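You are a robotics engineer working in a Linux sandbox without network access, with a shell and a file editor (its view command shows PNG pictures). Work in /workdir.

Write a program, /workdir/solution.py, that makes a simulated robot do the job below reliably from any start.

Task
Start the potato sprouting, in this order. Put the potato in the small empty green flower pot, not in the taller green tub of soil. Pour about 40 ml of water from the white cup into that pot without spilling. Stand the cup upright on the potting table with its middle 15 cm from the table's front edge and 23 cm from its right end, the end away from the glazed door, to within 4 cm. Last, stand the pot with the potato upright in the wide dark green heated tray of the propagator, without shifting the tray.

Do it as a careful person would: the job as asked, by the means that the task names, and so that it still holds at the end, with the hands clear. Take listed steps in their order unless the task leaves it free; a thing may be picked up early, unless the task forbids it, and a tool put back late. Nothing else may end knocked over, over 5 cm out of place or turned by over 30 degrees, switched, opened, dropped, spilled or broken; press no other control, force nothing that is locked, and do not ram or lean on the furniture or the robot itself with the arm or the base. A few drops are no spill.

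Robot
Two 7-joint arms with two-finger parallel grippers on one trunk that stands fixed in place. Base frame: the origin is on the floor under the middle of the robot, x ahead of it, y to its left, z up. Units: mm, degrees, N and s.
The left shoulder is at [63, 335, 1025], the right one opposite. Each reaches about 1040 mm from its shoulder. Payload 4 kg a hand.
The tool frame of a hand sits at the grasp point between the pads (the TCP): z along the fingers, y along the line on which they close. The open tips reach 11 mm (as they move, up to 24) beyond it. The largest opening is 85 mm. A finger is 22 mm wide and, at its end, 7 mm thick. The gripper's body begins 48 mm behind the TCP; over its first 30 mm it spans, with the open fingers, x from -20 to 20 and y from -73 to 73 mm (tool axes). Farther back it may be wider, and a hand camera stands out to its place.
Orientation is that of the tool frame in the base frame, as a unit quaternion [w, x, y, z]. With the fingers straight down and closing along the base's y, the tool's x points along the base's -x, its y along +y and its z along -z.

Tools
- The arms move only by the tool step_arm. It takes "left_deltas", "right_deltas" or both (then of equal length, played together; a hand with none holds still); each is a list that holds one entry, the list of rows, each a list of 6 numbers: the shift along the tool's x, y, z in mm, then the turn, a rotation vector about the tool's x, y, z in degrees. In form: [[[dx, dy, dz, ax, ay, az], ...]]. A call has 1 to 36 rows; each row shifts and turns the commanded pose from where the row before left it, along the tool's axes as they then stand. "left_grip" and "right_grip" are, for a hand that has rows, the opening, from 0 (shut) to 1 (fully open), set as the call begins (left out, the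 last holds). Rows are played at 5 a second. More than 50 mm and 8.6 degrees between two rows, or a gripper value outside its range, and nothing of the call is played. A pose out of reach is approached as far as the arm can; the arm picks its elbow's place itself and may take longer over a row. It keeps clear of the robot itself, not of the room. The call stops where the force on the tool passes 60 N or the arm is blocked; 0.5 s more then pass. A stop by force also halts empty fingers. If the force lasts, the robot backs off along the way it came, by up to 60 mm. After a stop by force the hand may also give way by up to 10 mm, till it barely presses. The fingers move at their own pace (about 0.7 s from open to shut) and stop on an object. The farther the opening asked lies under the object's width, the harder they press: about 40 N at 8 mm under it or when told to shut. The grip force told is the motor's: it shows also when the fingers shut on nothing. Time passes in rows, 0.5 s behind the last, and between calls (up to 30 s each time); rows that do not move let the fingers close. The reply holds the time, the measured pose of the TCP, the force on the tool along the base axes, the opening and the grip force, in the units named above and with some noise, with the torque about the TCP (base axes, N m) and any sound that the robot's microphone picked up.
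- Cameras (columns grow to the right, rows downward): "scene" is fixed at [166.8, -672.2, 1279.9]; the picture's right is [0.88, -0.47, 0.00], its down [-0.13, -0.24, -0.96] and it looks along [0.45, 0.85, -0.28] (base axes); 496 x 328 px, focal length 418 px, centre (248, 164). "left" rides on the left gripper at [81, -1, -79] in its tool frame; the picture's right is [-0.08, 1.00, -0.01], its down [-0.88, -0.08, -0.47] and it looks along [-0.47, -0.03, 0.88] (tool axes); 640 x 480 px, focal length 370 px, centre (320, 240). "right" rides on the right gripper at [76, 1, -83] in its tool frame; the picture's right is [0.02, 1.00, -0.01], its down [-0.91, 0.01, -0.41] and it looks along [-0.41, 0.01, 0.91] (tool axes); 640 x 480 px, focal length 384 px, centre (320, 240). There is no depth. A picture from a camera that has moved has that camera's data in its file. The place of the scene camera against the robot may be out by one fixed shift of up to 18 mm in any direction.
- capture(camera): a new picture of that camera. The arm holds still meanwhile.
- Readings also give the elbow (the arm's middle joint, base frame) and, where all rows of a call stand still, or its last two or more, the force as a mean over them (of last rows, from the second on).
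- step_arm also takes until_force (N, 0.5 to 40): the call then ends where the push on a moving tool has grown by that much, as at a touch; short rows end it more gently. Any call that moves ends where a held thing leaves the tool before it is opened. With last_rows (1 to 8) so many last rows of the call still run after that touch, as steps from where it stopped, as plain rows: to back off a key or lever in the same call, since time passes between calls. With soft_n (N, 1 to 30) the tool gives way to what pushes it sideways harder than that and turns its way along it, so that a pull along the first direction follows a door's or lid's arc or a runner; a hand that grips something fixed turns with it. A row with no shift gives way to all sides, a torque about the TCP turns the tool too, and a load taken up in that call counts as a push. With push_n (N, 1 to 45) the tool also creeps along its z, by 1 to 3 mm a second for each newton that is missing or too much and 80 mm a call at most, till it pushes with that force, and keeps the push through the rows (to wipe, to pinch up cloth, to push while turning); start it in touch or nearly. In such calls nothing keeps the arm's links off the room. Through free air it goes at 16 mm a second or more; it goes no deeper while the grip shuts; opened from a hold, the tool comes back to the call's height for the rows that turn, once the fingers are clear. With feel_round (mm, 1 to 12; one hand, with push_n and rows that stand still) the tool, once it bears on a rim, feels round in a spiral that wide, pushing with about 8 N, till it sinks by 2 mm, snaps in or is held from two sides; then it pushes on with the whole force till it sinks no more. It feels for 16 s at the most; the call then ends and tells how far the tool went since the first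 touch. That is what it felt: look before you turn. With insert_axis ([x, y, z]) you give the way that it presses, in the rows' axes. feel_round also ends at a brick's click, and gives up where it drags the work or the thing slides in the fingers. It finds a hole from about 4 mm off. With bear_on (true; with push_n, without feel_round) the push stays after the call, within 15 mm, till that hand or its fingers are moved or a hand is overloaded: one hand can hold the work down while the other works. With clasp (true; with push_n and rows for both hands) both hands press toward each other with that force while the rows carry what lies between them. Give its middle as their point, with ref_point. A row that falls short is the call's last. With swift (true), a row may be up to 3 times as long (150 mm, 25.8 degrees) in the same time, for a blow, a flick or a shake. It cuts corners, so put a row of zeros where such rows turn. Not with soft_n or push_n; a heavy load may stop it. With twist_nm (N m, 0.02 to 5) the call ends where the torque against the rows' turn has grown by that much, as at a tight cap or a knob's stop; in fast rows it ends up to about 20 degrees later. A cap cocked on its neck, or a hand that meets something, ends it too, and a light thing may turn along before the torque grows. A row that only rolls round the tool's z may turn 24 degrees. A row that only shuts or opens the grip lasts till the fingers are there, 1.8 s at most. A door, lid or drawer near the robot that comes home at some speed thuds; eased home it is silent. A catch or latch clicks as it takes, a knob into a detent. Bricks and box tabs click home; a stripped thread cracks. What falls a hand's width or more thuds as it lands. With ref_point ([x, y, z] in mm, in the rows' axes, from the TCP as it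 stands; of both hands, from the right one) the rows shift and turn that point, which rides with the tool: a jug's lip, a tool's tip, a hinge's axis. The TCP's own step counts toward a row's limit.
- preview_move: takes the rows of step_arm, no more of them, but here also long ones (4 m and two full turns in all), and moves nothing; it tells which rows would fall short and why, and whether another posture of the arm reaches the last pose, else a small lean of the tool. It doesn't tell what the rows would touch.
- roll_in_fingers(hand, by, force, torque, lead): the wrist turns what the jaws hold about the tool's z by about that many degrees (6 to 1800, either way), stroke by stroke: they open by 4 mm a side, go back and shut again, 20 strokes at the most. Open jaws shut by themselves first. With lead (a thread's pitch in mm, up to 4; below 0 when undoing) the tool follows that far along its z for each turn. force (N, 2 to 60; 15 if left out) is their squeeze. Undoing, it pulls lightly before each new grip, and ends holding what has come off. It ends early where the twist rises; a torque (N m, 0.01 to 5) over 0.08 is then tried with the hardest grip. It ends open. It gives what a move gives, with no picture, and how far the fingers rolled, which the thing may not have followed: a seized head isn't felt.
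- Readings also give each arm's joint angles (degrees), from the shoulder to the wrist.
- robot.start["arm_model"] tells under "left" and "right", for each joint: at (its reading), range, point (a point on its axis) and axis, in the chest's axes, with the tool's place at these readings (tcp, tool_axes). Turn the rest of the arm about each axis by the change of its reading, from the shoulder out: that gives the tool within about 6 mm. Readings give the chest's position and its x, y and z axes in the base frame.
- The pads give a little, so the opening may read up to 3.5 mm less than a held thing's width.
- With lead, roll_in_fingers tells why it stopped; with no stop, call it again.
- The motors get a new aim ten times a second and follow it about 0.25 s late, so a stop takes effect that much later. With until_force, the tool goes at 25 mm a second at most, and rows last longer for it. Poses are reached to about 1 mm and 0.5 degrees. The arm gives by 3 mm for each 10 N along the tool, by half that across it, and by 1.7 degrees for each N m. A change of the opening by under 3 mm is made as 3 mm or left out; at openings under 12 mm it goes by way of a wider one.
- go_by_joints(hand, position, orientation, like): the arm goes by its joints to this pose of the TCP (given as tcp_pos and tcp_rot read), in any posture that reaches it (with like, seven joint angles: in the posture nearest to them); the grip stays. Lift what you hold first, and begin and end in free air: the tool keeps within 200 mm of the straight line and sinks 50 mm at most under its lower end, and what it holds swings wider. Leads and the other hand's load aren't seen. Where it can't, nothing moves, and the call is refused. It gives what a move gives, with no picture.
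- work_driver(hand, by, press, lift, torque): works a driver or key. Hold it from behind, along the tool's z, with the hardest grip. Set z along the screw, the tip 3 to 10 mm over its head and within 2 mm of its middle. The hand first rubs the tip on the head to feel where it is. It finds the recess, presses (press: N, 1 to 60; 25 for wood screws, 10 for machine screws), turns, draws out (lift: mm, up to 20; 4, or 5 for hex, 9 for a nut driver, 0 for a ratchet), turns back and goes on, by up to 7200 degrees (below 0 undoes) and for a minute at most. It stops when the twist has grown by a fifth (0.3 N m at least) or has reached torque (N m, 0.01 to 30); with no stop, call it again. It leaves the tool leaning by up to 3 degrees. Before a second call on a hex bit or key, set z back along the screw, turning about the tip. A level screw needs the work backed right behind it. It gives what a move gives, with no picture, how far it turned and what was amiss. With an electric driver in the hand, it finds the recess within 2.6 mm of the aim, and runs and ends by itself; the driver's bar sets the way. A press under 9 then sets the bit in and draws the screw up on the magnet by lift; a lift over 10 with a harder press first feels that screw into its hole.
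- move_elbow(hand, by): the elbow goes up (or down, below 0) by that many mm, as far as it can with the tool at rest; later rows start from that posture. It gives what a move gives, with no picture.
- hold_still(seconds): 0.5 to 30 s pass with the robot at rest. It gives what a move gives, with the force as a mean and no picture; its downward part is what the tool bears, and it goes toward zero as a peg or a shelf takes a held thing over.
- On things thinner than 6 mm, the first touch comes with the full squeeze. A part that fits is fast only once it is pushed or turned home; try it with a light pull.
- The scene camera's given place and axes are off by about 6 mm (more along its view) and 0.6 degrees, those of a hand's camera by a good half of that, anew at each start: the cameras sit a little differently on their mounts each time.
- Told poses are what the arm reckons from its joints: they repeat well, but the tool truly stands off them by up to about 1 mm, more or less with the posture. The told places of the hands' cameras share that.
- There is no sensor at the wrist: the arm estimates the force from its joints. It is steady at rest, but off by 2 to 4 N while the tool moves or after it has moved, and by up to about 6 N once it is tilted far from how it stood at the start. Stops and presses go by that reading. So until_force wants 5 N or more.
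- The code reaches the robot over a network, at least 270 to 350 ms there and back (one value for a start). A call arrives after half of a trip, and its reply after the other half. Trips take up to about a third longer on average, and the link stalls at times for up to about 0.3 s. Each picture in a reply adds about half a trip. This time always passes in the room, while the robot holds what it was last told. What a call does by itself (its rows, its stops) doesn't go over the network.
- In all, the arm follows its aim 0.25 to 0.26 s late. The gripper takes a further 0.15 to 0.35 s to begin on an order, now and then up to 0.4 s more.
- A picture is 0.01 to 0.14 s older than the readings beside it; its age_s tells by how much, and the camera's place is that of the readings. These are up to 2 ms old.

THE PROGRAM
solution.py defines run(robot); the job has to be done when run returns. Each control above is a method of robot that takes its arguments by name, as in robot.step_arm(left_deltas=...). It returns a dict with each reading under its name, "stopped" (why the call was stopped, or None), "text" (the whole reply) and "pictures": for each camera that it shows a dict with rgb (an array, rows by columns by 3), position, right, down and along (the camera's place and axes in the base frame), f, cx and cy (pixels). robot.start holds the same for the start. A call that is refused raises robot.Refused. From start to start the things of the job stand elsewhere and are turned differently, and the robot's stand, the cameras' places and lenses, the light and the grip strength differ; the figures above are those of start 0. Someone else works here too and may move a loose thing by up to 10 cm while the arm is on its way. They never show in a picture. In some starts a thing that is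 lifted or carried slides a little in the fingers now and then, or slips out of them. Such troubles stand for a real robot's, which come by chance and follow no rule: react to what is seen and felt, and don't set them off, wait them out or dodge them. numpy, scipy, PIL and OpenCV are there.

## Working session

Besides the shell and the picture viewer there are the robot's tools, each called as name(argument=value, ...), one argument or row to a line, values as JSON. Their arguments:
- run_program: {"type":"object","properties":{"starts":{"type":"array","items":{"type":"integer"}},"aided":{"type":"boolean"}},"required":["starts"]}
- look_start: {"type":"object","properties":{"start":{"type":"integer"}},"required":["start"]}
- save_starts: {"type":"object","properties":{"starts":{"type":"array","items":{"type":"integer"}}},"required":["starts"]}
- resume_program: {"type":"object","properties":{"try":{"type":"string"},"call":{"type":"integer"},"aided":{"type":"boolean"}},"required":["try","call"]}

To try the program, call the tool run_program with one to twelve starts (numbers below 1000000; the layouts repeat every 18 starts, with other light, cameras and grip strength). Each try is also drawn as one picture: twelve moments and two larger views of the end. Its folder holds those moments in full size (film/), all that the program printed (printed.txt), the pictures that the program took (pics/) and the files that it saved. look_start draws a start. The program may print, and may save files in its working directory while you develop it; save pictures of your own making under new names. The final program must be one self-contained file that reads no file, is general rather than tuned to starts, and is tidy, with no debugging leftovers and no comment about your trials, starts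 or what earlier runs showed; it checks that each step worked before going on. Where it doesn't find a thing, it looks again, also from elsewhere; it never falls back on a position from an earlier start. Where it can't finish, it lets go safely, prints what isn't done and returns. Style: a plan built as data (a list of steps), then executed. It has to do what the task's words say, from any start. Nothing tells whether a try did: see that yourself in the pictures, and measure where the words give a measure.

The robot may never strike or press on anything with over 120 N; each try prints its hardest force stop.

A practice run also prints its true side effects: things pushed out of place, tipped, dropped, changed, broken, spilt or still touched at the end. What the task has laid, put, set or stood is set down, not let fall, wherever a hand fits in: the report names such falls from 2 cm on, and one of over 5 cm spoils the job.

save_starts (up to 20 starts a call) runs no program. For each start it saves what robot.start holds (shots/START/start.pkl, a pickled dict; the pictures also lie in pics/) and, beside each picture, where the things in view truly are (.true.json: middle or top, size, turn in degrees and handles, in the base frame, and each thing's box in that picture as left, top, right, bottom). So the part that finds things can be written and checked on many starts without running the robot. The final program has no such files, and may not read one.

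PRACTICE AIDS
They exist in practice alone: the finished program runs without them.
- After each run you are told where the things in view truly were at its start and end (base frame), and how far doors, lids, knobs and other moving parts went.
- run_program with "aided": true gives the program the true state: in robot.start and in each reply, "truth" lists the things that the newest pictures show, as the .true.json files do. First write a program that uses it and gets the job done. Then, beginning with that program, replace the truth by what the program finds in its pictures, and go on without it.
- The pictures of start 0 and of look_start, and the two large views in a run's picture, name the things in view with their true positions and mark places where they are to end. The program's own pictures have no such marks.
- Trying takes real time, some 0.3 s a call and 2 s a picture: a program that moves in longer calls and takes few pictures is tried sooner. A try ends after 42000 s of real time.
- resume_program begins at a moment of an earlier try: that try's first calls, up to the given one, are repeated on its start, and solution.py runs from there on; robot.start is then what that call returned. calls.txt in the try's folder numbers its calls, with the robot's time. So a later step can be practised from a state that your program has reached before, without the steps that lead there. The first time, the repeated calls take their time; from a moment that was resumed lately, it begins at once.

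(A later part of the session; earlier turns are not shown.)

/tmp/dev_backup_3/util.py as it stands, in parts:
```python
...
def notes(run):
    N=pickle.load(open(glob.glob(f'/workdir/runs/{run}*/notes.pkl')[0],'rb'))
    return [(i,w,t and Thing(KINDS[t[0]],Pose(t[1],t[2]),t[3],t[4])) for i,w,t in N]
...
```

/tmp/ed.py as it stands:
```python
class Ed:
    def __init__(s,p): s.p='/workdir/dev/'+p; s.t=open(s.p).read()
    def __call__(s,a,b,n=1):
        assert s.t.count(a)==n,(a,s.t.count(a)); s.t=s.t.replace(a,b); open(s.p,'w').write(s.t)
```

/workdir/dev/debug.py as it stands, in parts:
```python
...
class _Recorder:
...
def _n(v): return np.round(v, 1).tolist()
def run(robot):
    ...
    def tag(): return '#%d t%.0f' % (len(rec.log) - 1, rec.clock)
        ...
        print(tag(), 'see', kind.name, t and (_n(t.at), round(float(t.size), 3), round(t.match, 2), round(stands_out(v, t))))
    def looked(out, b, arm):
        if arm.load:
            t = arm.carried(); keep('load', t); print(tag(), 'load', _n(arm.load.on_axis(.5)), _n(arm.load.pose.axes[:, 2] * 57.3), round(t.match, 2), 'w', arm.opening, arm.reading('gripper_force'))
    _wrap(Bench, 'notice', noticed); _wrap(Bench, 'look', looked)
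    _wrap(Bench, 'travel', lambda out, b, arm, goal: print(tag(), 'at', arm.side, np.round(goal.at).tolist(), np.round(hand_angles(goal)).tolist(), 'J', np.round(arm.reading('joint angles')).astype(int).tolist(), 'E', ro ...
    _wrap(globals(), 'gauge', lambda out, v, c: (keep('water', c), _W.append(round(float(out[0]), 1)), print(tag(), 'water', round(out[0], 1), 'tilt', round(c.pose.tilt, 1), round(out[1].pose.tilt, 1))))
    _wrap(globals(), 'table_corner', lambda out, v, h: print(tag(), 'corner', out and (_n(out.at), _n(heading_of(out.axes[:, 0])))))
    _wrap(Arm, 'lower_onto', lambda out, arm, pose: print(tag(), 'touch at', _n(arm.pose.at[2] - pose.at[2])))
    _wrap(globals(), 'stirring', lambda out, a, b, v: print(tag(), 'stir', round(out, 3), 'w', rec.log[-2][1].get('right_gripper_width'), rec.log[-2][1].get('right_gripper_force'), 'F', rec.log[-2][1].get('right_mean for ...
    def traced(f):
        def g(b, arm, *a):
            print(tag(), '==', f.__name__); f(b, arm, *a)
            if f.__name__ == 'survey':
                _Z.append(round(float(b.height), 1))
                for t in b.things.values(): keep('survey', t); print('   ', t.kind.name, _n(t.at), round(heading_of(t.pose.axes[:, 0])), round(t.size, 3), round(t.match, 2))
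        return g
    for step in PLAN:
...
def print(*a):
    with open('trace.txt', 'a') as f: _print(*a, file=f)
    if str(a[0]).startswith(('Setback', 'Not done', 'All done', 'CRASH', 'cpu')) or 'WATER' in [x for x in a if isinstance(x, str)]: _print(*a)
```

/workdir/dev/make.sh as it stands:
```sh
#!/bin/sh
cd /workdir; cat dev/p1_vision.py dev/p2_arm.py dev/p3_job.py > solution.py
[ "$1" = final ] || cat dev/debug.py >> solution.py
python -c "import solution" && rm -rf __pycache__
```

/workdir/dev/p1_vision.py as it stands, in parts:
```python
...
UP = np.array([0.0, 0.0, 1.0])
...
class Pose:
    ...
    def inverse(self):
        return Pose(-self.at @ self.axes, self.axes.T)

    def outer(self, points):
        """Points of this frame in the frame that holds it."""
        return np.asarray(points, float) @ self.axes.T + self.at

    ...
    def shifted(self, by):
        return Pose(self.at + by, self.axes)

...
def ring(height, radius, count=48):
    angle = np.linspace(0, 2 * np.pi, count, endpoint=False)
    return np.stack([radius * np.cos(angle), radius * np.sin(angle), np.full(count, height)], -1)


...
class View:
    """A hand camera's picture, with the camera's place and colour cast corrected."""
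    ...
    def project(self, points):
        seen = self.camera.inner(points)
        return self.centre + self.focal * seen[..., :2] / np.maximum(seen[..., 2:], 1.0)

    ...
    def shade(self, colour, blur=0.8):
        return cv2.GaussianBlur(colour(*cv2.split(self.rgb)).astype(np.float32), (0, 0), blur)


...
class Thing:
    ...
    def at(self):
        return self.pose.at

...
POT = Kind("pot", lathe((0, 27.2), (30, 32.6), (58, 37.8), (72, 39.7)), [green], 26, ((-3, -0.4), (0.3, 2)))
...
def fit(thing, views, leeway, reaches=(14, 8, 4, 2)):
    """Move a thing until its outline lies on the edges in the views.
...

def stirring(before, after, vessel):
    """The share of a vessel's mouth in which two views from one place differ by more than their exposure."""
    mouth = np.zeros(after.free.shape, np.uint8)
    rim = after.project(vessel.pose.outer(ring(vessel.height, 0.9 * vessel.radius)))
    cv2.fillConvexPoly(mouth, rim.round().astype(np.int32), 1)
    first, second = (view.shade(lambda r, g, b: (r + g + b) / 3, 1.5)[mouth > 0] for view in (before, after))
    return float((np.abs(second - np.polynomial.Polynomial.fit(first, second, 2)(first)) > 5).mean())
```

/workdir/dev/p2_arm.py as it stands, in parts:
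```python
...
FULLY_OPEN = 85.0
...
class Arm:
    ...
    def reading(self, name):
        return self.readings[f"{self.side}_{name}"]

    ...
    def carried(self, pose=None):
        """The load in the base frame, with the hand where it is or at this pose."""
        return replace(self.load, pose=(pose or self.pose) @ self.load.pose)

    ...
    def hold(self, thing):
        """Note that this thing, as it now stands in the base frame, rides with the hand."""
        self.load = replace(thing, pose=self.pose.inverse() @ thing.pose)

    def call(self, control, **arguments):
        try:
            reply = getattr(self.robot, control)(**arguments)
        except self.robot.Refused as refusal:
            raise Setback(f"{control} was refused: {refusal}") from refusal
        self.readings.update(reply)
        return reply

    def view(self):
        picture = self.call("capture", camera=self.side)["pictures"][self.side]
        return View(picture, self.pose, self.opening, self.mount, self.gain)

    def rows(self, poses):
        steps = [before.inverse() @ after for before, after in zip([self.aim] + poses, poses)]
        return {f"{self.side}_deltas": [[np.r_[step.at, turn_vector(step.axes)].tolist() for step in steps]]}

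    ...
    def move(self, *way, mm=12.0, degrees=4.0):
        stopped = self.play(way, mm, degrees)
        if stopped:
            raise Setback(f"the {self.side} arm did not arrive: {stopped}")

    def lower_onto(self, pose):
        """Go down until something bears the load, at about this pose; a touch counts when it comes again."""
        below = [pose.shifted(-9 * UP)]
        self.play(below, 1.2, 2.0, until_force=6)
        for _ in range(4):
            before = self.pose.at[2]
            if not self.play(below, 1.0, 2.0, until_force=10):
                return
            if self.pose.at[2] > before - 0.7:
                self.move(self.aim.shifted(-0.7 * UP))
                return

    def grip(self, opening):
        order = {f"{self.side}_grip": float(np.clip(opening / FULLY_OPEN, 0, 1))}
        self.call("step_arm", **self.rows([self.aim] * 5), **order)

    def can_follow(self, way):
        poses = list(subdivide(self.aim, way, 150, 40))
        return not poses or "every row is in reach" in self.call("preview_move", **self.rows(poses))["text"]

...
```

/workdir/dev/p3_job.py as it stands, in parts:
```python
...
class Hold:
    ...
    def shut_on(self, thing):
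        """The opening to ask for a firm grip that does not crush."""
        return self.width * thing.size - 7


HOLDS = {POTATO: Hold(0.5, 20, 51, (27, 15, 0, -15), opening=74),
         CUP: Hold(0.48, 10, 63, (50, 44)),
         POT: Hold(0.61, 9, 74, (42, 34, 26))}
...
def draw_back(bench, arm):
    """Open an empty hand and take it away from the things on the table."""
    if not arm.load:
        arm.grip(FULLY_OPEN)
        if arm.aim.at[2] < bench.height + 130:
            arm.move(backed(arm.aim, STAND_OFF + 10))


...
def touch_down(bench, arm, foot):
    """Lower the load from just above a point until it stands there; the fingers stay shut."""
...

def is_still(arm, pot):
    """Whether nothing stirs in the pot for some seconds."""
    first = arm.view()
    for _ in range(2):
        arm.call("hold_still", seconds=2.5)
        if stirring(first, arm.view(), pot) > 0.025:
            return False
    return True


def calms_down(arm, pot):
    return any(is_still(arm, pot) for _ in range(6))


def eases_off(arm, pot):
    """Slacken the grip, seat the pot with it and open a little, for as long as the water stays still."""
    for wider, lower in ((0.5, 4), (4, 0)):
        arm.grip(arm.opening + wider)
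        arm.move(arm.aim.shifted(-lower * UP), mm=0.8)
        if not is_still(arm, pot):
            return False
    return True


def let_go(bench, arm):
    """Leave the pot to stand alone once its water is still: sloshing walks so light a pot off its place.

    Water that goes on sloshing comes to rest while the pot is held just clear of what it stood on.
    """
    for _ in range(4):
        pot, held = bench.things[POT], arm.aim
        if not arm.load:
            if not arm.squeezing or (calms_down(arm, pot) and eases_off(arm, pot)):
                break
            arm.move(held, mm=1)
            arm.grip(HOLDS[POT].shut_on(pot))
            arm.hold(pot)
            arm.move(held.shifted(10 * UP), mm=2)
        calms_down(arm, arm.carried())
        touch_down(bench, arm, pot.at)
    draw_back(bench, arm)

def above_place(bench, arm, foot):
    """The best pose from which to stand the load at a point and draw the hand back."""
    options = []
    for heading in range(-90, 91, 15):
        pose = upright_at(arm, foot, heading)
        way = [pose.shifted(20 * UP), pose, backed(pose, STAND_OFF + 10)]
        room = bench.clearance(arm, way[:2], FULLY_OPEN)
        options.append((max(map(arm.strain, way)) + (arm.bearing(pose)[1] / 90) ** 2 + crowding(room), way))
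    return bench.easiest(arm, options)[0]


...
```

View /tmp/m.png

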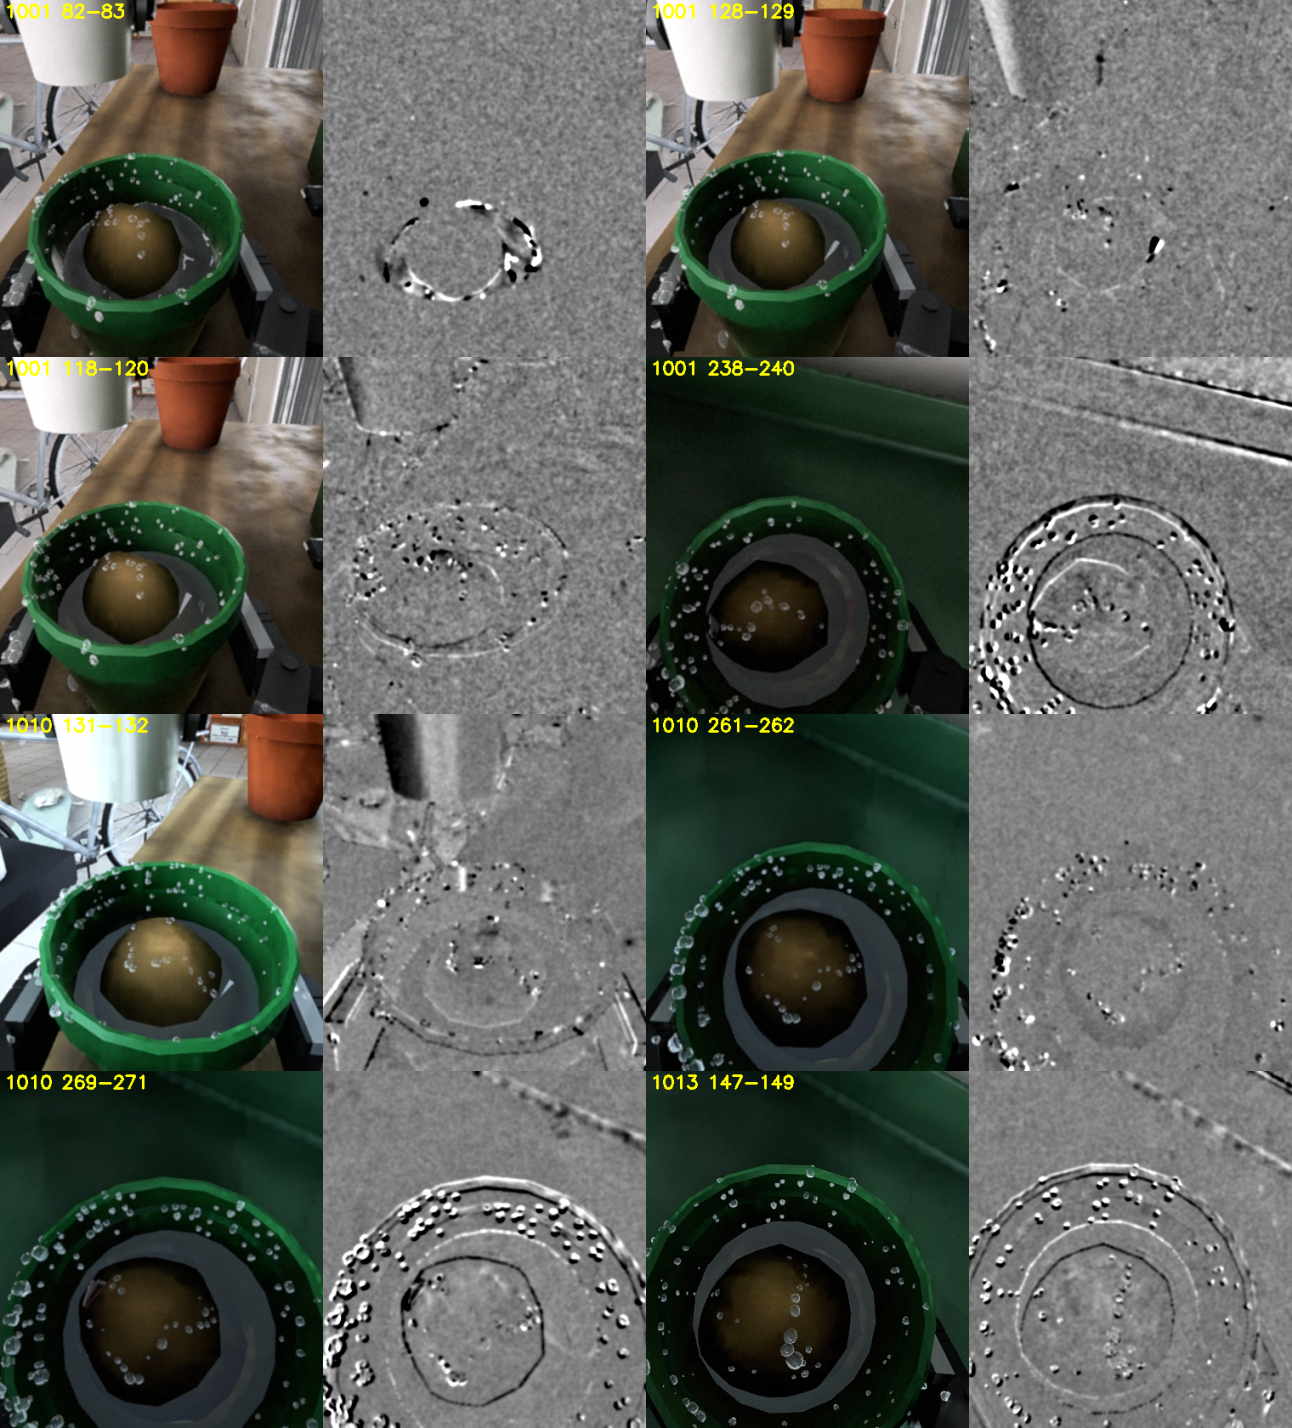

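```bash
cd /workdir; cat > dev/stir3.py <<'E'
import sys,glob,pickle,re,numpy as np
sys.path.insert(0,'/workdir'); from solution import *
import builtins; print=builtins.print
D=[]
for f in sorted(glob.glob('/workdir/runs/*/log.pkl')):
    run=f[:-8]
    try: log=pickle.load(open(f,'rb')); notes=pickle.load(open(run+'/notes.pkl','rb'))
    except Exception: continue
    if not any(x[1]=='water' for x in notes): continue
    w=min(x[0] for x in notes if x[1]=='water')
    acc={}
    for k,(nm,r) in enumerate(log):
        acc.update(r); log[k]=(nm,dict(acc))
    def pose(r): return Pose(np.array(r['right_tcp_pos'],float),Rotation.from_quat(np.roll(r['right_tcp_rot'],-1)).as_matrix())
    def V(i): r=log[i][1]; return (r['pictures']['right'],pose(r).at,pose(r).axes,r['right_gripper_width'])
    for i in range(w,len(log)):
        if [x[0] for x in log[i-2:i+1]]==['capture','hold_still','capture'] and all('right' in log[j][1]['pictures'] for j in (i,i-2)) and 'real' in log[i-1][1]:
            n=[x for x in notes if x[0]<=i and x[2] and x[2][0]=='pot' and x[1] in('notice','load')][-1]
            p=pose(log[i][1])@pose(log[n[0]][1]).inverse()@Pose(n[2][1],n[2][2])
            h=log[i-1][1]; D.append((run.split('/')[-1],i,h['real']/(h['args']['seconds']+.5),V(i-2),V(i),(p.at,p.axes,n[2][3])))
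pickle.dump(D,open('/tmp/stir.pkl','wb')); print(len(D),sorted({d[0] for d in D}))
E
python dev/stir3.py; rm -rf __pycache__
```

```text
202 ['038_start15', '038_start18', '038_start19', '038_start20', '038_start21', '038_start24', '038_start25', '050_start1001', '050_start1008', '050_start1010', '050_start1013']
```

```bash
cd /workdir; cat > dev/stir4.py <<'E'
import sys,glob,pickle,re,numpy as np
sys.path.insert(0,'/workdir'); from solution import *
import builtins; print=builtins.print
import matplotlib; matplotlib.use('Agg'); import matplotlib.pyplot as P
D=pickle.load(open('/tmp/stir.pkl','rb'))
def st(before,after,vessel,blur,tol,thr,log=False):
    mouth=np.zeros(after.free.shape,np.uint8)
    cv2.fillConvexPoly(mouth,after.project(vessel.pose.outer(ring(vessel.height,0.9*vessel.radius))).round().astype(np.int32),1); m=mouth>0
    f,s=(v.shade(lambda r,g,b:(r+g+b)/3,blur) for v in (before,after))
    f=np.polynomial.Polynomial.fit(f[m],s[m],2)(f)
    g=np.hypot(*np.gradient(s)); 
    if tol<0: g=ndimage.maximum_filter(g,5)
    return float((np.abs(s-f)>thr+abs(tol)*g+(log*s))[m].mean())
M={'old':(1.5,0,5),'g1':(1.5,1,3),'m1':(1.5,-1,2.5),'m1.5':(1.5,-1.5,2),'m.7':(1.5,-.7,3),'b2.5':(2.5,-1.5,1.5)}
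R={k:[] for k in M}
for run,i,rate,a,b,p in D:
    A,B=[View(x[0],Pose(x[1],x[2]),x[3]) for x in (a,b)]; pot=Thing(POT,Pose(p[0],p[1]),p[2])
    for k in M: R[k].append(st(A,B,pot,*M[k]))
f,ax=P.subplots(2,3,figsize=(15,9)); runs=sorted({d[0] for d in D})
for a,k in zip(ax.flat,M): a.scatter([d[2] for d in D],np.array(R[k])+1e-4,c=[runs.index(d[0]) for d in D],cmap='tab20',s=14); a.set_title(k); a.set_xscale('log'); a.set_yscale('log'); a.grid(which='both',alpha=.3)
P.tight_layout(); P.savefig('/tmp/m.png',dpi=85)
E
python dev/stir4.py; rm -rf __pycache__
```

```text
Traceback (most recent call last):
  File "/workdir/dev/stir4.py", line 4, in <module>
    import matplotlib; matplotlib.use('Agg'); import matplotlib.pyplot as P
    ^^^^^^^^^^^^^^^^^
ModuleNotFoundError: No module named 'matplotlib'
```

View /tmp/m.png

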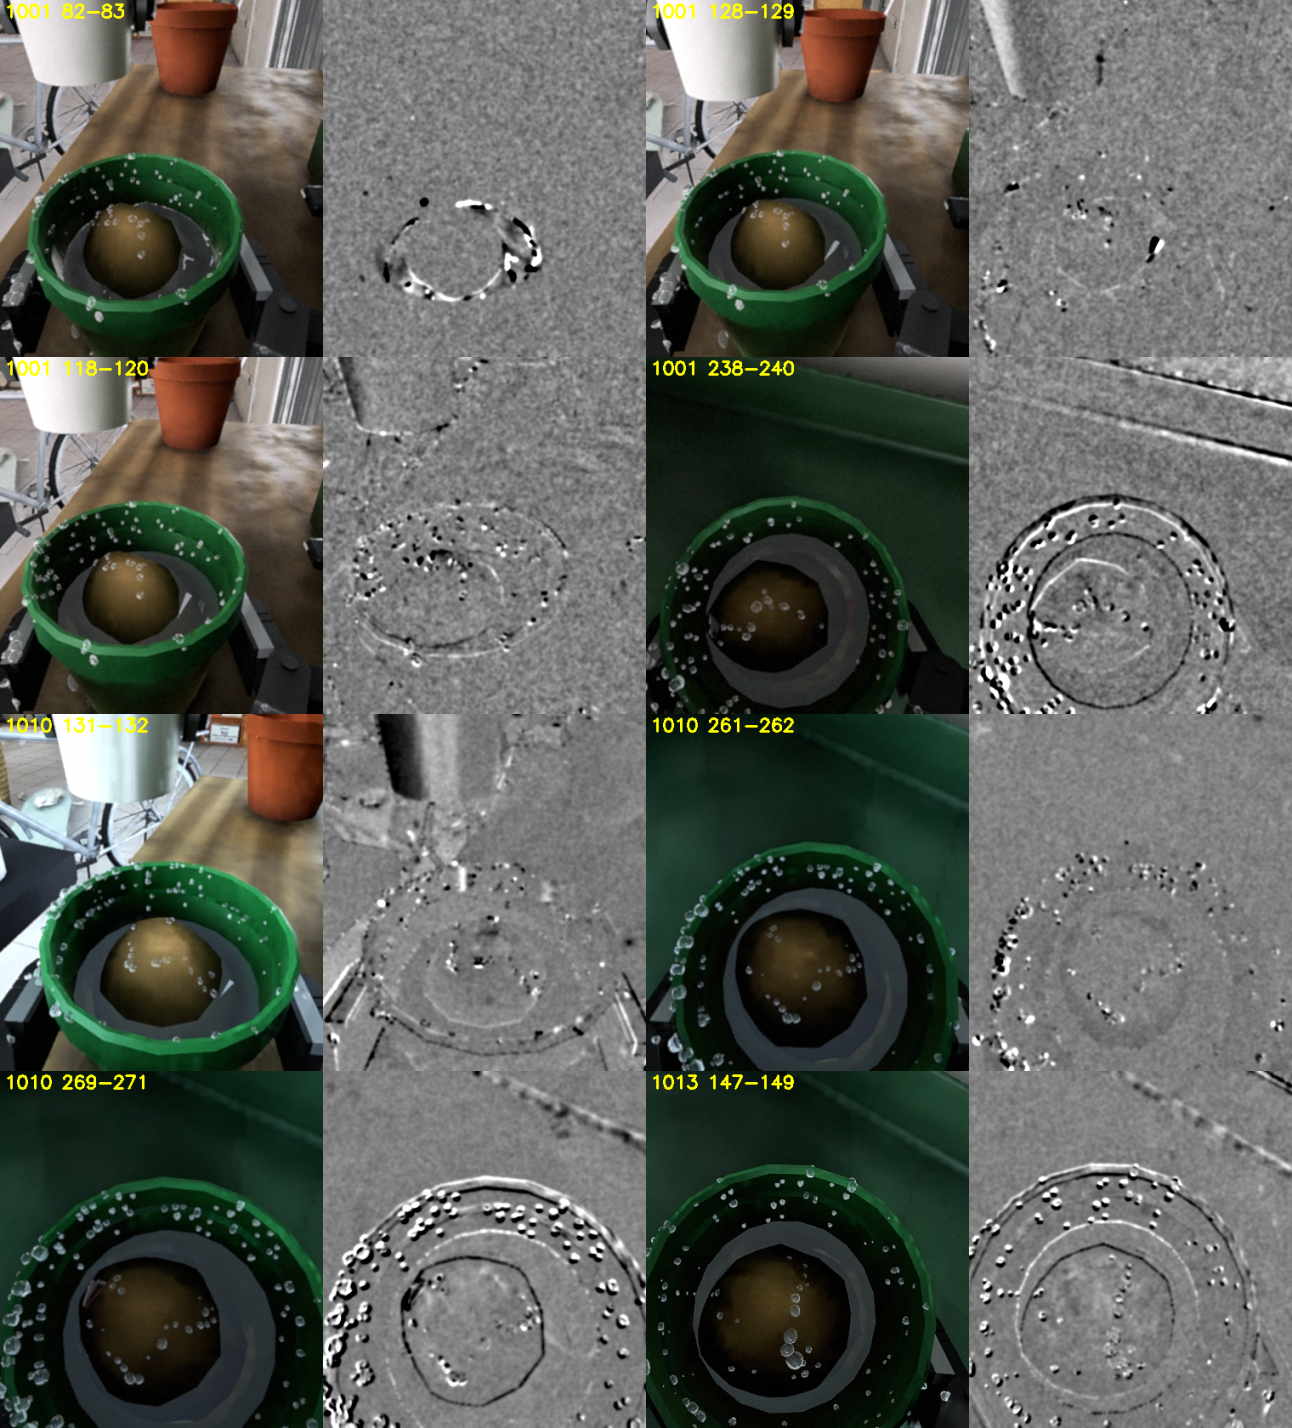

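```bash
cd /workdir; python - <<'E'
t=open('dev/stir4.py').read()
t=t.replace("import matplotlib; matplotlib.use('Agg'); import matplotlib.pyplot as P\n","")
t=t[:t.index('f,ax=P')]+'''rate=np.array([d[2] for d in D]); print(np.histogram(rate,[0,3,3.6,4,5,7,10,40])[0])
for k in M:
    v=np.array(R[k]); print(k,'calm top',np.sort(v[rate<3.6])[-8:].round(3),'awake low',np.sort(v[rate>7])[:8].round(3),'med',np.median(v[rate>7]).round(3))
k='m1'; v=np.array(R[k])
for j in np.argsort(v):
    if rate[j]>3.6 and v[j]<.03: print(D[j][:2],round(rate[j],1),round(v[j],3),round(R['old'][j],3), 'next rate', round(rate[j+1],1) if j+1<len(D) else None)
'''
open('dev/stir4.py','w').write(t)
E
python dev/stir4.py; rm -rf __pycache__
```

```text
[142  25   0   0   3   1  31]
old calm top [0.062 0.07  0.072 0.075 0.084 0.098 0.124 0.137] awake low [0.028 0.033 0.037 0.039 0.045 0.05  0.055 0.057] med 0.117
g1 calm top [0.015 0.015 0.015 0.016 0.036 0.053 0.055 0.104] awake low [0.023 0.023 0.024 0.024 0.029 0.031 0.038 0.043] med 0.086
m1 calm top [0.01  0.011 0.011 0.012 0.014 0.028 0.035 0.072] awake low [0.012 0.013 0.014 0.017 0.018 0.019 0.021 0.028] med 0.055
m1.5 calm top [0.008 0.008 0.008 0.01  0.01  0.014 0.019 0.044] awake low [0.008 0.009 0.01  0.012 0.013 0.014 0.015 0.02 ] med 0.04
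m.7 calm top [0.012 0.012 0.012 0.013 0.031 0.044 0.045 0.089] awake low [0.016 0.016 0.017 0.02  0.022 0.023 0.027 0.034] med 0.068
b2.5 calm top [0.01  0.011 0.012 0.014 0.016 0.02  0.03  0.065] awake low [0.011 0.014 0.018 0.018 0.02  0.02  0.02  0.029] med 0.058
('038_start25', 97) 16.1 0.012 0.045 next rate 5.7
('038_start15', 84) 15.6 0.013 0.028 next rate 13.5
('038_start15', 82) 16.2 0.014 0.037 next rate 15.6
('038_start18', 77) 24.1 0.017 0.039 next rate 21.2
('038_start15', 86) 13.5 0.018 0.033 next rate 13.4
('038_start15', 88) 13.4 0.019 0.055 next rate 14.8
('038_start25', 93) 21.7 0.021 0.057 next rate 17.7
('038_start25', 95) 17.7 0.028 0.06 next rate 16.1
```

```bash
cd /workdir; cat > dev/stir5.py <<'E'
import sys,glob,pickle,re,numpy as np
sys.path.insert(0,'/workdir'); from solution import *
import builtins; print=builtins.print
D=pickle.load(open('/tmp/stir.pkl','rb')); R={}
for run,i,rate,a,b,p in D:
    A,B=[View(x[0],Pose(x[1],x[2]),x[3]) for x in (a,b)]; v=Thing(POT,Pose(p[0],p[1]),p[2])
    def disc(h,r):
        m=np.zeros(B.free.shape,np.uint8); cv2.fillConvexPoly(m,B.project(v.pose.outer(ring(h,r))).round().astype(np.int32),1); return m>0
    mouth=disc(v.height,.9*v.radius)
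    for blur in (1.5,2.0):
        f,s=(x.shade(lambda r,g,b:(r+g+b)/3,blur) for x in (A,B))
        f=np.polynomial.Polynomial.fit(f[mouth],s[mouth],2)(f); d=np.abs(s-f); g=np.hypot(*np.gradient((s+f)/2))
        for mn,m in (('mouth',mouth),('pool',mouth&disc(30,33))):
            for tol in (.7,1,1.5,2):
                for thr in (2,3,4): R.setdefault((blur,mn,tol,thr),[]).append((d>thr+tol*g)[m].mean())
rate=np.array([d[2] for d in D]); out=[]
for k,v in R.items():
    v=np.array(v); c=np.sort(v[rate<3.6]); a=np.sort(v[rate>7]); out.append((a[0]/c[-6],k,c[-8:].round(3),a[:5].round(3)))
for o in sorted(out,key=lambda o:-o[0])[:8]: print(round(o[0],2),*o[1:])
k=max(out,key=lambda o:o[0])[1]; v=np.array(R[k])
for j in np.argsort(-v*(rate<3.6))[:7]: print(D[j][:2],round(rate[j],1),round(v[j],3),'prev',D[j-1][:2],round(rate[j-1],1))
E
python dev/stir5.py; rm -rf __pycache__
```

```text
1.46 (2.0, 'mouth', 1, 2) [0.021 0.022 0.022 0.026 0.044 0.069 0.081 0.146] [0.032 0.033 0.037 0.038 0.047]
1.42 (1.5, 'mouth', 0.7, 3) [0.018 0.019 0.02  0.028 0.064 0.069 0.077 0.131] [0.028 0.029 0.032 0.032 0.038]
1.4 (2.0, 'mouth', 0.7, 3) [0.017 0.018 0.018 0.023 0.051 0.067 0.071 0.126] [0.026 0.028 0.029 0.03  0.035]
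1.36 (2.0, 'mouth', 0.7, 2) [0.025 0.026 0.03  0.041 0.086 0.1   0.105 0.181] [0.041 0.042 0.046 0.047 0.059]
1.35 (2.0, 'mouth', 1, 3) [0.013 0.014 0.015 0.015 0.026 0.048 0.051 0.106] [0.02  0.022 0.023 0.025 0.027]
1.34 (1.5, 'mouth', 1, 3) [0.015 0.015 0.016 0.016 0.034 0.053 0.055 0.108] [0.022 0.023 0.025 0.026 0.03 ]
1.32 (1.5, 'mouth', 0.7, 4) [0.013 0.014 0.015 0.018 0.046 0.051 0.059 0.103] [0.02  0.021 0.022 0.023 0.026]
1.3 (2.0, 'mouth', 0.7, 4) [0.013 0.014 0.014 0.014 0.035 0.051 0.052 0.104] [0.018 0.018 0.021 0.021 0.023]
('038_start21', 81) 2.4 0.146 prev ('038_start21', 79) 2.6
('050_start1001', 215) 3.0 0.081 prev ('050_start1001', 210) 2.8
('038_start21', 79) 2.6 0.069 prev ('038_start21', 77) 6.4
('050_start1001', 240) 2.7 0.044 prev ('050_start1001', 235) 2.7
('050_start1010', 261) 3.4 0.026 prev ('050_start1010', 259) 3.5
('038_start21', 145) 2.4 0.022 prev ('038_start21', 143) 2.4
('038_start20', 165) 2.1 0.022 prev ('038_start20', 113) 2.3
```

```bash
cd /workdir; cat > /tmp/e3.py <<'E'
import sys; sys.path.insert(0,'/tmp')
from ed import Ed
rep=Ed('p1_vision.py')
a=rep.t.index('def stirring')
rep(rep.t[a:],'''def stirring(before, after, vessel):
    """The share of a vessel's mouth in which two views differ by more than exposure and a pixel's shift."""
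    rim = after.project(vessel.pose.outer(ring(vessel.height, 0.9 * vessel.radius)))
    mouth = cv2.fillConvexPoly(np.zeros(after.free.shape, np.uint8), rim.round().astype(np.int32), 1) > 0
    first, second = (view.shade(lambda r, g, b: (r + g + b) / 3, 1.5) for view in (before, after))
    change = np.abs(second - np.polynomial.Polynomial.fit(first[mouth], second[mouth], 2)(first))
    return float((change > 3 + np.hypot(*np.gradient(second)))[mouth].mean())
''')
rep=Ed('p2_arm.py')
a=rep.t.index('    def lower_onto'); b=rep.t.index('    def can_follow')
rep(rep.t[a:b],'''    def lower_onto(self, pose):
        """Go down until something bears the load, at about this pose: the hand then lags behind its aim."""
        lags = []
        for height in range(3, -10, -2):
            self.move(pose.shifted(height * UP), mm=1.0, degrees=2.0)
            lags.append(self.pose.at[2] - self.aim.at[2])
            if lags[-1] > lags[0] + 2:
                return

    def grip(self, opening):
        order = {f"{self.side}_grip": float(np.clip(opening / FULLY_OPEN, 0, 1))}
        if self.call("step_arm", **self.rows([self.aim] * 5), **order)["stopped"]:
            self.aim = self.pose

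''')
rep=Ed('p3_job.py')
a=rep.t.index('def is_still'); b=rep.t.index('def above_place')
rep(rep.t[a:b],'''def is_still(arm, pot):
    """Whether nothing stirs in the pot for some seconds."""
    views = [arm.view()]
    for _ in range(2):
        arm.call("hold_still", seconds=1.5)
        views.append(arm.view())
        if stirring(*views[-2:], pot) > 0.016:
            return False
    return True


def calms_down(arm, pot):
    return any(is_still(arm, pot) for _ in range(5))


def ease_off(arm):
    """Slacken the grip, so that the pot seats itself, and then part the fingers a little."""
    for wider in (0.5, 4):
        arm.grip(arm.opening + wider)
    arm.call("hold_still", seconds=0.5)


def let_go(bench, arm):
    """Leave the pot to stand alone once its water is still: sloshing walks so light a pot off its place.

    Water that goes on sloshing comes to rest while the pot is held just clear of what it stood on.
    """
    for _ in range(4 if arm.squeezing else 0):
        pot = bench.things[POT]
        if not arm.load:
            if calms_down(arm, pot):
                ease_off(arm)
                if is_still(arm, pot):
                    break
                arm.grip(HOLDS[POT].shut_on(pot))
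            arm.hold(pot)
            arm.move(arm.aim.shifted(10 * UP), mm=2)
        calms_down(arm, arm.carried())
        touch_down(bench, arm, pot.at)
    draw_back(bench, arm)


''')
rep=Ed('debug.py')
rep("print(tag(), 'touch at', _n(arm.pose.at[2] - pose.at[2]))","print(tag(), 'touch at', _n(arm.pose.at[2] - pose.at[2]), 'aim', _n(arm.aim.at[2] - pose.at[2]), arm.reading('force'))")
rep("['real'] / 3, 1)","['real'] / 2, 1)")
E
python /tmp/e3.py; sh dev/make.sh; rm -f runs/050*/log.pkl.bak
```

```text
(no output)
```

run_program(
  starts=[1001,1010,1013,1018,1019,1020],
)

```text
start 1001: the program ran to its end; ended at 139 s after 88 calls; force stops 0; side effects: none; picture: runs/051_start1001/film.png
truly, at the start (base frame, mm): potato middle [417.0, 239.0, 913.0], turned 162.0 degrees; nursery pot middle [480.0, 70.0, 926.0], turned 89.0 degrees; degreaser cup middle [496.0, -104.0, 925.0], turned -157.0 degrees; potting table top top [470.0, 36.0, 890.0], turned -92.0 degrees; propagator tray top [710.0, 26.0, 894.0], turned -92.0 degrees; grow light switch middle [661.0, -102.0, 1232.0], turned to -14.0 degrees (shut -14.0, open 14.0); propagator heat dial middle [592.0, 131.0, 916.0], turned to 0.0 degrees (shut 0.0, open 180.0); clay pot middle [508.0, 422.0, 944.0], turned -64.0 degrees; heated propagator middle [720.0, 25.0, 1067.0], turned -92.0 degrees
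truly, at the end (base frame, mm): potato middle [447.0, 199.0, 914.0], turned 160.0 degrees; nursery pot middle [480.0, 70.0, 926.0], turned 89.0 degrees; degreaser cup middle [496.0, -104.0, 925.0], turned -157.0 degrees; potting table top top [470.0, 36.0, 890.0], turned -92.0 degrees; propagator tray top [710.0, 26.0, 894.0], turned -92.0 degrees; clay pot middle [508.0, 422.0, 944.0], turned -64.0 degrees; key safe door middle [814.0, 399.0, 1293.0], turned to 0.0 degrees (shut 0.0, open 110.0); grow light switch middle [661.0, -102.0, 1232.0], turned to -14.0 degrees (shut -14.0, open 14.0); tub of potting soil middle [758.0, 400.0, 950.0], turned -67.0 degrees; garden rag middle [694.0, -349.0, 891.0], its own corners [[606.0, -304.0, 891.0], [606.0, -305.0, 893.0], [783.0, -316.0, 893.0], [784.0, -314.0, 891.0]], 57% lying open; second code wheel middle [805.0, 402.0, 1420.0], turned to 0.0 degrees (shut 0.0, open 240.0); third code wheel middle [803.0, 350.0, 1420.0], turned to 0.0 degrees (shut 0.0, open 240.0); first code wheel middle [807.0, 454.0, 1420.0], turned to 0.0 degrees (shut 0.0, open 240.0); chervil drawer middle [780.0, -675.0, 1235.0], slid to 0.0 (shut 0.0, open 115.0); cress drawer middle [780.0, -675.0, 1163.0], slid to 0.0 (shut 0.0, open 115.0); poppy drawer middle [780.0, -675.0, 1307.0], slid to 0.0 (shut 0.0, open 115.0)
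truly, parts that move: grow light switch turns from -14 (shut) to 14 (open) degrees: -14 at the start, -14 to -14 on the way, -14 at the end; propagator heat dial turns from 0 (shut) to 180 (open) degrees: 0 at the start, 0 to 0 on the way, 0 at the end; chervil drawer slides from 0 (shut) to 115 (open) mm: 0 at the start, 0 to 0 on the way, 0 at the end; cress drawer slides from 0 (shut) to 115 (open) mm: 0 at the start, 0 to 0 on the way, 0 at the end; poppy drawer slides from 0 (shut) to 115 (open) mm: 0 at the start, 0 to 0 on the way, 0 at the end; leek drawer slides from 0 (shut) to 115 (open) mm: 0 at the start, 0 to 0 on the way, 0 at the end; key safe door turns from 0 (shut) to 110 (open) degrees: 0 at the start, 0 to 0 on the way, 0 at the end; third code wheel turns from 0 (shut) to 240 (open) degrees: 0 at the start, 0 to 0 on the way, 0 at the end
Setback: the potato is not in front of the fingers.
Setback: the fingers did not get hold of the potato.
Setback: the fingers did not get hold of the potato.
Setback: the fingers did not get hold of the potato.
Setback: the fingers did not get hold of the potato.
Not done: put the potato in the pot; bring the cup to the pot; steady the pot; pour the water into the pot; let go of the pot; stand the cup at its place; stand the pot in the tray; see that the cup is still at its place
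cpu 10 #88 t139 water [] z [889.0]

start 1010: the program ran to its end; ended at 284 s after 157 calls; force stops 0; side effects: none; picture: runs/051_start1010/film.png
truly, at the start (base frame, mm): potato middle [487.0, 165.0, 917.0], turned -169.0 degrees; nursery pot middle [477.0, 78.0, 929.0], turned -88.0 degrees; degreaser cup middle [499.0, -80.0, 928.0], turned 32.0 degrees; potting table top top [478.0, 48.0, 893.0], turned -88.0 degrees; propagator tray top [718.0, 54.0, 897.0], turned -88.0 degrees; grow light switch middle [678.0, -77.0, 1235.0], turned to -14.0 degrees (shut -14.0, open 14.0); propagator heat dial middle [593.0, 151.0, 919.0], turned to 0.0 degrees (shut 0.0, open 180.0); clay pot middle [508.0, 436.0, 947.0], turned -47.0 degrees; heated propagator middle [728.0, 55.0, 1071.0], turned -88.0 degrees
truly, at the end (base frame, mm): nursery pot middle [716.0, 52.0, 933.0], turned -119.0 degrees; degreaser cup middle [546.0, -221.0, 928.0], turned 3.0 degrees; potting table top top [478.0, 48.0, 893.0], turned -88.0 degrees; propagator tray top [718.0, 54.0, 897.0], turned -88.0 degrees; clay pot middle [508.0, 436.0, 947.0], turned -47.0 degrees; tub of potting soil middle [719.0, 431.0, 953.0], turned -29.0 degrees; grow light switch middle [678.0, -77.0, 1235.0], turned to -14.0 degrees (shut -14.0, open 14.0); propagator heat dial middle [593.0, 151.0, 919.0], turned to 0.0 degrees (shut 0.0, open 180.0); garden rag middle [728.0, -321.0, 895.0], its own corners [[637.0, -282.0, 894.0], [637.0, -283.0, 896.0], [815.0, -282.0, 896.0], [816.0, -280.0, 894.0]], 57% lying open; chervil drawer middle [836.0, -640.0, 1238.0], slid to 0.0 (shut 0.0, open 115.0); cress drawer middle [836.0, -640.0, 1166.0], slid to 0.0 (shut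 0.0, open 115.0); poppy drawer middle [836.0, -640.0, 1310.0], slid to 0.0 (shut 0.0, open 115.0)
truly, parts that move: grow light switch turns from -14 (shut) to 14 (open) degrees: -14 at the start, -14 to -14 on the way, -14 at the end; propagator heat dial turns from 0 (shut) to 180 (open) degrees: 0 at the start, 0 to 0 on the way, 0 at the end; chervil drawer slides from 0 (shut) to 115 (open) mm: 0 at the start, 0 to 0 on the way, 0 at the end; cress drawer slides from 0 (shut) to 115 (open) mm: 0 at the start, 0 to 0 on the way, 0 at the end; poppy drawer slides from 0 (shut) to 115 (open) mm: 0 at the start, 0 to 0 on the way, 0 at the end
cpu 12 #157 t283 water [56.5, 16.8] z [891.8]

start 1013: the program ran to its end; ended at 299 s after 176 calls; force stops 0; side effects: none; picture: runs/051_start1013/film.png
truly, at the start (base frame, mm): potato middle [432.0, 265.0, 927.0], turned 0.0 degrees; nursery pot middle [497.0, 87.0, 939.0], turned 154.0 degrees; degreaser cup middle [494.0, -44.0, 938.0], turned -88.0 degrees; potting table top top [489.0, 76.0, 903.0], turned -88.0 degrees; propagator tray top [729.0, 85.0, 907.0], turned -88.0 degrees; grow light switch middle [691.0, -47.0, 1245.0], turned to -14.0 degrees (shut -14.0, open 14.0); propagator heat dial middle [604.0, 180.0, 929.0], turned to 0.0 degrees (shut 0.0, open 180.0); clay pot middle [514.0, 446.0, 957.0], turned -146.0 degrees; heated propagator middle [739.0, 85.0, 1081.0], turned -88.0 degrees
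truly, at the end (base frame, mm): nursery pot middle [733.0, 80.0, 943.0], turned 142.0 degrees; degreaser cup middle [555.0, -190.0, 938.0], turned -132.0 degrees; potting table top top [489.0, 76.0, 903.0], turned -88.0 degrees; propagator tray top [729.0, 85.0, 907.0], turned -88.0 degrees; clay pot middle [514.0, 446.0, 957.0], turned -146.0 degrees; key safe door middle [804.0, 465.0, 1306.0], turned to 0.0 degrees (shut 0.0, open 110.0); tub of potting soil middle [730.0, 469.0, 963.0], turned -91.0 degrees; propagator heat dial middle [604.0, 180.0, 929.0], turned to 0.0 degrees (shut 0.0, open 180.0); grow light switch middle [691.0, -47.0, 1245.0], turned to -14.0 degrees (shut -14.0, open 14.0); garden rag middle [743.0, -290.0, 905.0], its own corners [[652.0, -253.0, 904.0], [653.0, -254.0, 906.0], [830.0, -250.0, 906.0], [831.0, -248.0, 904.0]], 57% lying open; heated propagator middle [739.0, 85.0, 1081.0], turned -88.0 degrees
truly, parts that move: grow light switch turns from -14 (shut) to 14 (open) degrees: -14 at the start, -14 to -14 on the way, -14 at the end; propagator heat dial turns from 0 (shut) to 180 (open) degrees: 0 at the start, 0 to 0 on the way, 0 at the end; key safe door turns from 0 (shut) to 110 (open) degrees: 0 at the start, 0 to 0 on the way, 0 at the end
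cpu 12 #176 t297 water [71.5, 32.2] z [899.8]

start 1018: the program ran to its end; ended at 302 s after 178 calls; force stops 0; side effects: none; picture: runs/051_start1018/film.png
truly, at the start (base frame, mm): potato middle [517.0, 204.0, 922.0], turned 165.0 degrees; nursery pot middle [480.0, 94.0, 935.0], turned -86.0 degrees; degreaser cup middle [519.0, -45.0, 934.0], turned -109.0 degrees; potting table top top [482.0, 64.0, 899.0], turned -86.0 degrees; propagator tray top [722.0, 81.0, 903.0], turned -86.0 degrees; grow light switch middle [688.0, -52.0, 1241.0], turned to -14.0 degrees (shut -14.0, open 14.0); propagator heat dial middle [593.0, 172.0, 925.0], turned to 0.0 degrees (shut 0.0, open 180.0); clay pot middle [491.0, 435.0, 953.0], turned -67.0 degrees; heated propagator middle [732.0, 81.0, 1076.0], turned -86.0 degrees
truly, at the end (base frame, mm): nursery pot middle [720.0, 82.0, 939.0], turned -99.0 degrees; degreaser cup middle [558.0, -201.0, 934.0], turned -154.0 degrees; potting table top top [482.0, 64.0, 899.0], turned -86.0 degrees; propagator tray top [722.0, 81.0, 903.0], turned -86.0 degrees; clay pot middle [491.0, 435.0, 953.0], turned -67.0 degrees; tub of potting soil middle [726.0, 460.0, 959.0], turned -65.0 degrees; propagator heat dial middle [593.0, 172.0, 925.0], turned to 0.0 degrees (shut 0.0, open 180.0); garden rag middle [748.0, -294.0, 900.0], its own corners [[655.0, -259.0, 899.0], [656.0, -260.0, 901.0], [833.0, -251.0, 901.0], [834.0, -249.0, 899.0]], 57% lying open; heated propagator middle [732.0, 81.0, 1076.0], turned -86.0 degrees; cress drawer middle [869.0, -608.0, 1172.0], slid to 0.0 (shut 0.0, open 115.0)
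truly, parts that move: grow light switch turns from -14 (shut) to 14 (open) degrees: -14 at the start, -14 to -14 on the way, -14 at the end; propagator heat dial turns from 0 (shut) to 180 (open) degrees: 0 at the start, 0 to 0 on the way, 0 at the end; chervil drawer slides from 0 (shut) to 115 (open) mm: 0 at the start, 0 to 0 on the way, 0 at the end; cress drawer slides from 0 (shut) to 115 (open) mm: 0 at the start, 0 to 0 on the way, 0 at the end
cpu 13 #178 t301 water [55.5, 17.4] z [897.9]

start 1019: the program ran to its end; ended at 246 s after 145 calls; force stops 0; side effects: none; picture: runs/051_start1019/film.png
truly, at the start (base frame, mm): potato middle [417.0, 239.0, 913.0], turned 162.0 degrees; nursery pot middle [480.0, 71.0, 926.0], turned 89.0 degrees; degreaser cup middle [496.0, -104.0, 925.0], turned -157.0 degrees; potting table top top [470.0, 36.0, 890.0], turned -92.0 degrees; propagator tray top [710.0, 26.0, 894.0], turned -92.0 degrees; grow light switch middle [661.0, -102.0, 1232.0], turned to -14.0 degrees (shut -14.0, open 14.0); propagator heat dial middle [592.0, 131.0, 916.0], turned to 0.0 degrees (shut 0.0, open 180.0); clay pot middle [508.0, 422.0, 944.0], turned -64.0 degrees; heated propagator middle [720.0, 26.0, 1067.0], turned -92.0 degrees
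truly, at the end (base frame, mm): potato middle [704.0, 27.0, 925.0], turned 121.0 degrees; nursery pot middle [704.0, 24.0, 930.0], turned 73.0 degrees; degreaser cup middle [519.0, -236.0, 925.0], turned 173.0 degrees; potting table top top [470.0, 36.0, 890.0], turned -92.0 degrees; propagator tray top [710.0, 26.0, 894.0], turned -92.0 degrees; clay pot middle [508.0, 422.0, 944.0], turned -64.0 degrees; key safe door middle [814.0, 399.0, 1293.0], turned to 0.0 degrees (shut 0.0, open 110.0); grow light switch middle [661.0, -102.0, 1232.0], turned to -14.0 degrees (shut -14.0, open 14.0); garden rag middle [694.0, -349.0, 891.0], its own corners [[606.0, -304.0, 891.0], [606.0, -305.0, 893.0], [783.0, -316.0, 893.0], [784.0, -314.0, 891.0]], 57% lying open; tub of potting soil middle [758.0, 400.0, 950.0], turned -67.0 degrees; propagator heat dial middle [592.0, 131.0, 916.0], turned to 0.0 degrees (shut 0.0, open 180.0); heated propagator plug middle [866.0, -281.0, 1070.0], turned -92.0 degrees
truly, parts that move: grow light switch turns from -14 (shut) to 14 (open) degrees: -14 at the start, -14 to -14 on the way, -14 at the end; propagator heat dial turns from 0 (shut) to 180 (open) degrees: 0 at the start, 0 to 0 on the way, 0 at the end; key safe door turns from 0 (shut) to 110 (open) degrees: 0 at the start, 0 to 0 on the way, 0 at the end
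cpu 12 #145 t245 water [61.5, 23.4] z [888.8]

start 1020: the program ran to its end; ended at 281 s after 177 calls; force stops 0; side effects: none; picture: runs/051_start1020/film.png
truly, at the start (base frame, mm): potato middle [514.0, 138.0, 926.0], turned -97.0 degrees; nursery pot middle [452.0, 57.0, 939.0], turned -97.0 degrees; degreaser cup middle [441.0, -94.0, 938.0], turned -133.0 degrees; potting table top top [448.0, 27.0, 903.0], turned -97.0 degrees; propagator tray top [687.0, -2.0, 907.0], turned -97.0 degrees; grow light switch middle [628.0, -126.0, 1245.0], turned to -14.0 degrees (shut -14.0, open 14.0); propagator heat dial middle [578.0, 112.0, 929.0], turned to 0.0 degrees (shut 0.0, open 180.0); clay pot middle [520.0, 409.0, 957.0], turned -65.0 degrees; heated propagator middle [697.0, -3.0, 1080.0], turned -97.0 degrees
truly, at the end (base frame, mm): potato middle [682.0, -2.0, 938.0], turned -58.0 degrees; nursery pot middle [684.0, -2.0, 943.0], turned -98.0 degrees; degreaser cup middle [476.0, -247.0, 938.0], turned -178.0 degrees; potting table top top [448.0, 27.0, 903.0], turned -97.0 degrees; propagator tray top [687.0, -2.0, 907.0], turned -97.0 degrees; clay pot middle [520.0, 409.0, 957.0], turned -65.0 degrees; grow light switch middle [628.0, -126.0, 1245.0], turned to -14.0 degrees (shut -14.0, open 14.0); garden rag middle [641.0, -375.0, 904.0], its own corners [[557.0, -323.0, 904.0], [557.0, -324.0, 905.0], [733.0, -349.0, 905.0], [734.0, -347.0, 904.0]], 57% lying open; key safe door middle [821.0, 361.0, 1306.0], turned to 0.0 degrees (shut 0.0, open 110.0); chervil drawer middle [701.0, -706.0, 1248.0], slid to 0.0 (shut 0.0, open 115.0); cress drawer middle [701.0, -706.0, 1176.0], slid to 0.0 (shut 0.0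, open 115.0); tub of potting soil middle [746.0, 370.0, 963.0], turned -94.0 degrees; propagator heat dial middle [578.0, 112.0, 929.0], turned to 0.0 degrees (shut 0.0, open 180.0)
truly, parts that move: grow light switch turns from -14 (shut) to 14 (open) degrees: -14 at the start, -14 to -14 on the way, -14 at the end; propagator heat dial turns from 0 (shut) to 180 (open) degrees: 0 at the start, 0 to 0 on the way, 0 at the end; chervil drawer slides from 0 (shut) to 115 (open) mm: 0 at the start, 0 to 0 on the way, 0 at the end; cress drawer slides from 0 (shut) to 115 (open) mm: 0 at the start, 0 to 0 on the way, 0 at the end; key safe door turns from 0 (shut) to 110 (open) degrees: 0 at the start, 0 to 0 on the way, 0 at the end
cpu 12 #177 t280 water [66.4, 26.9] z [902.4]
```

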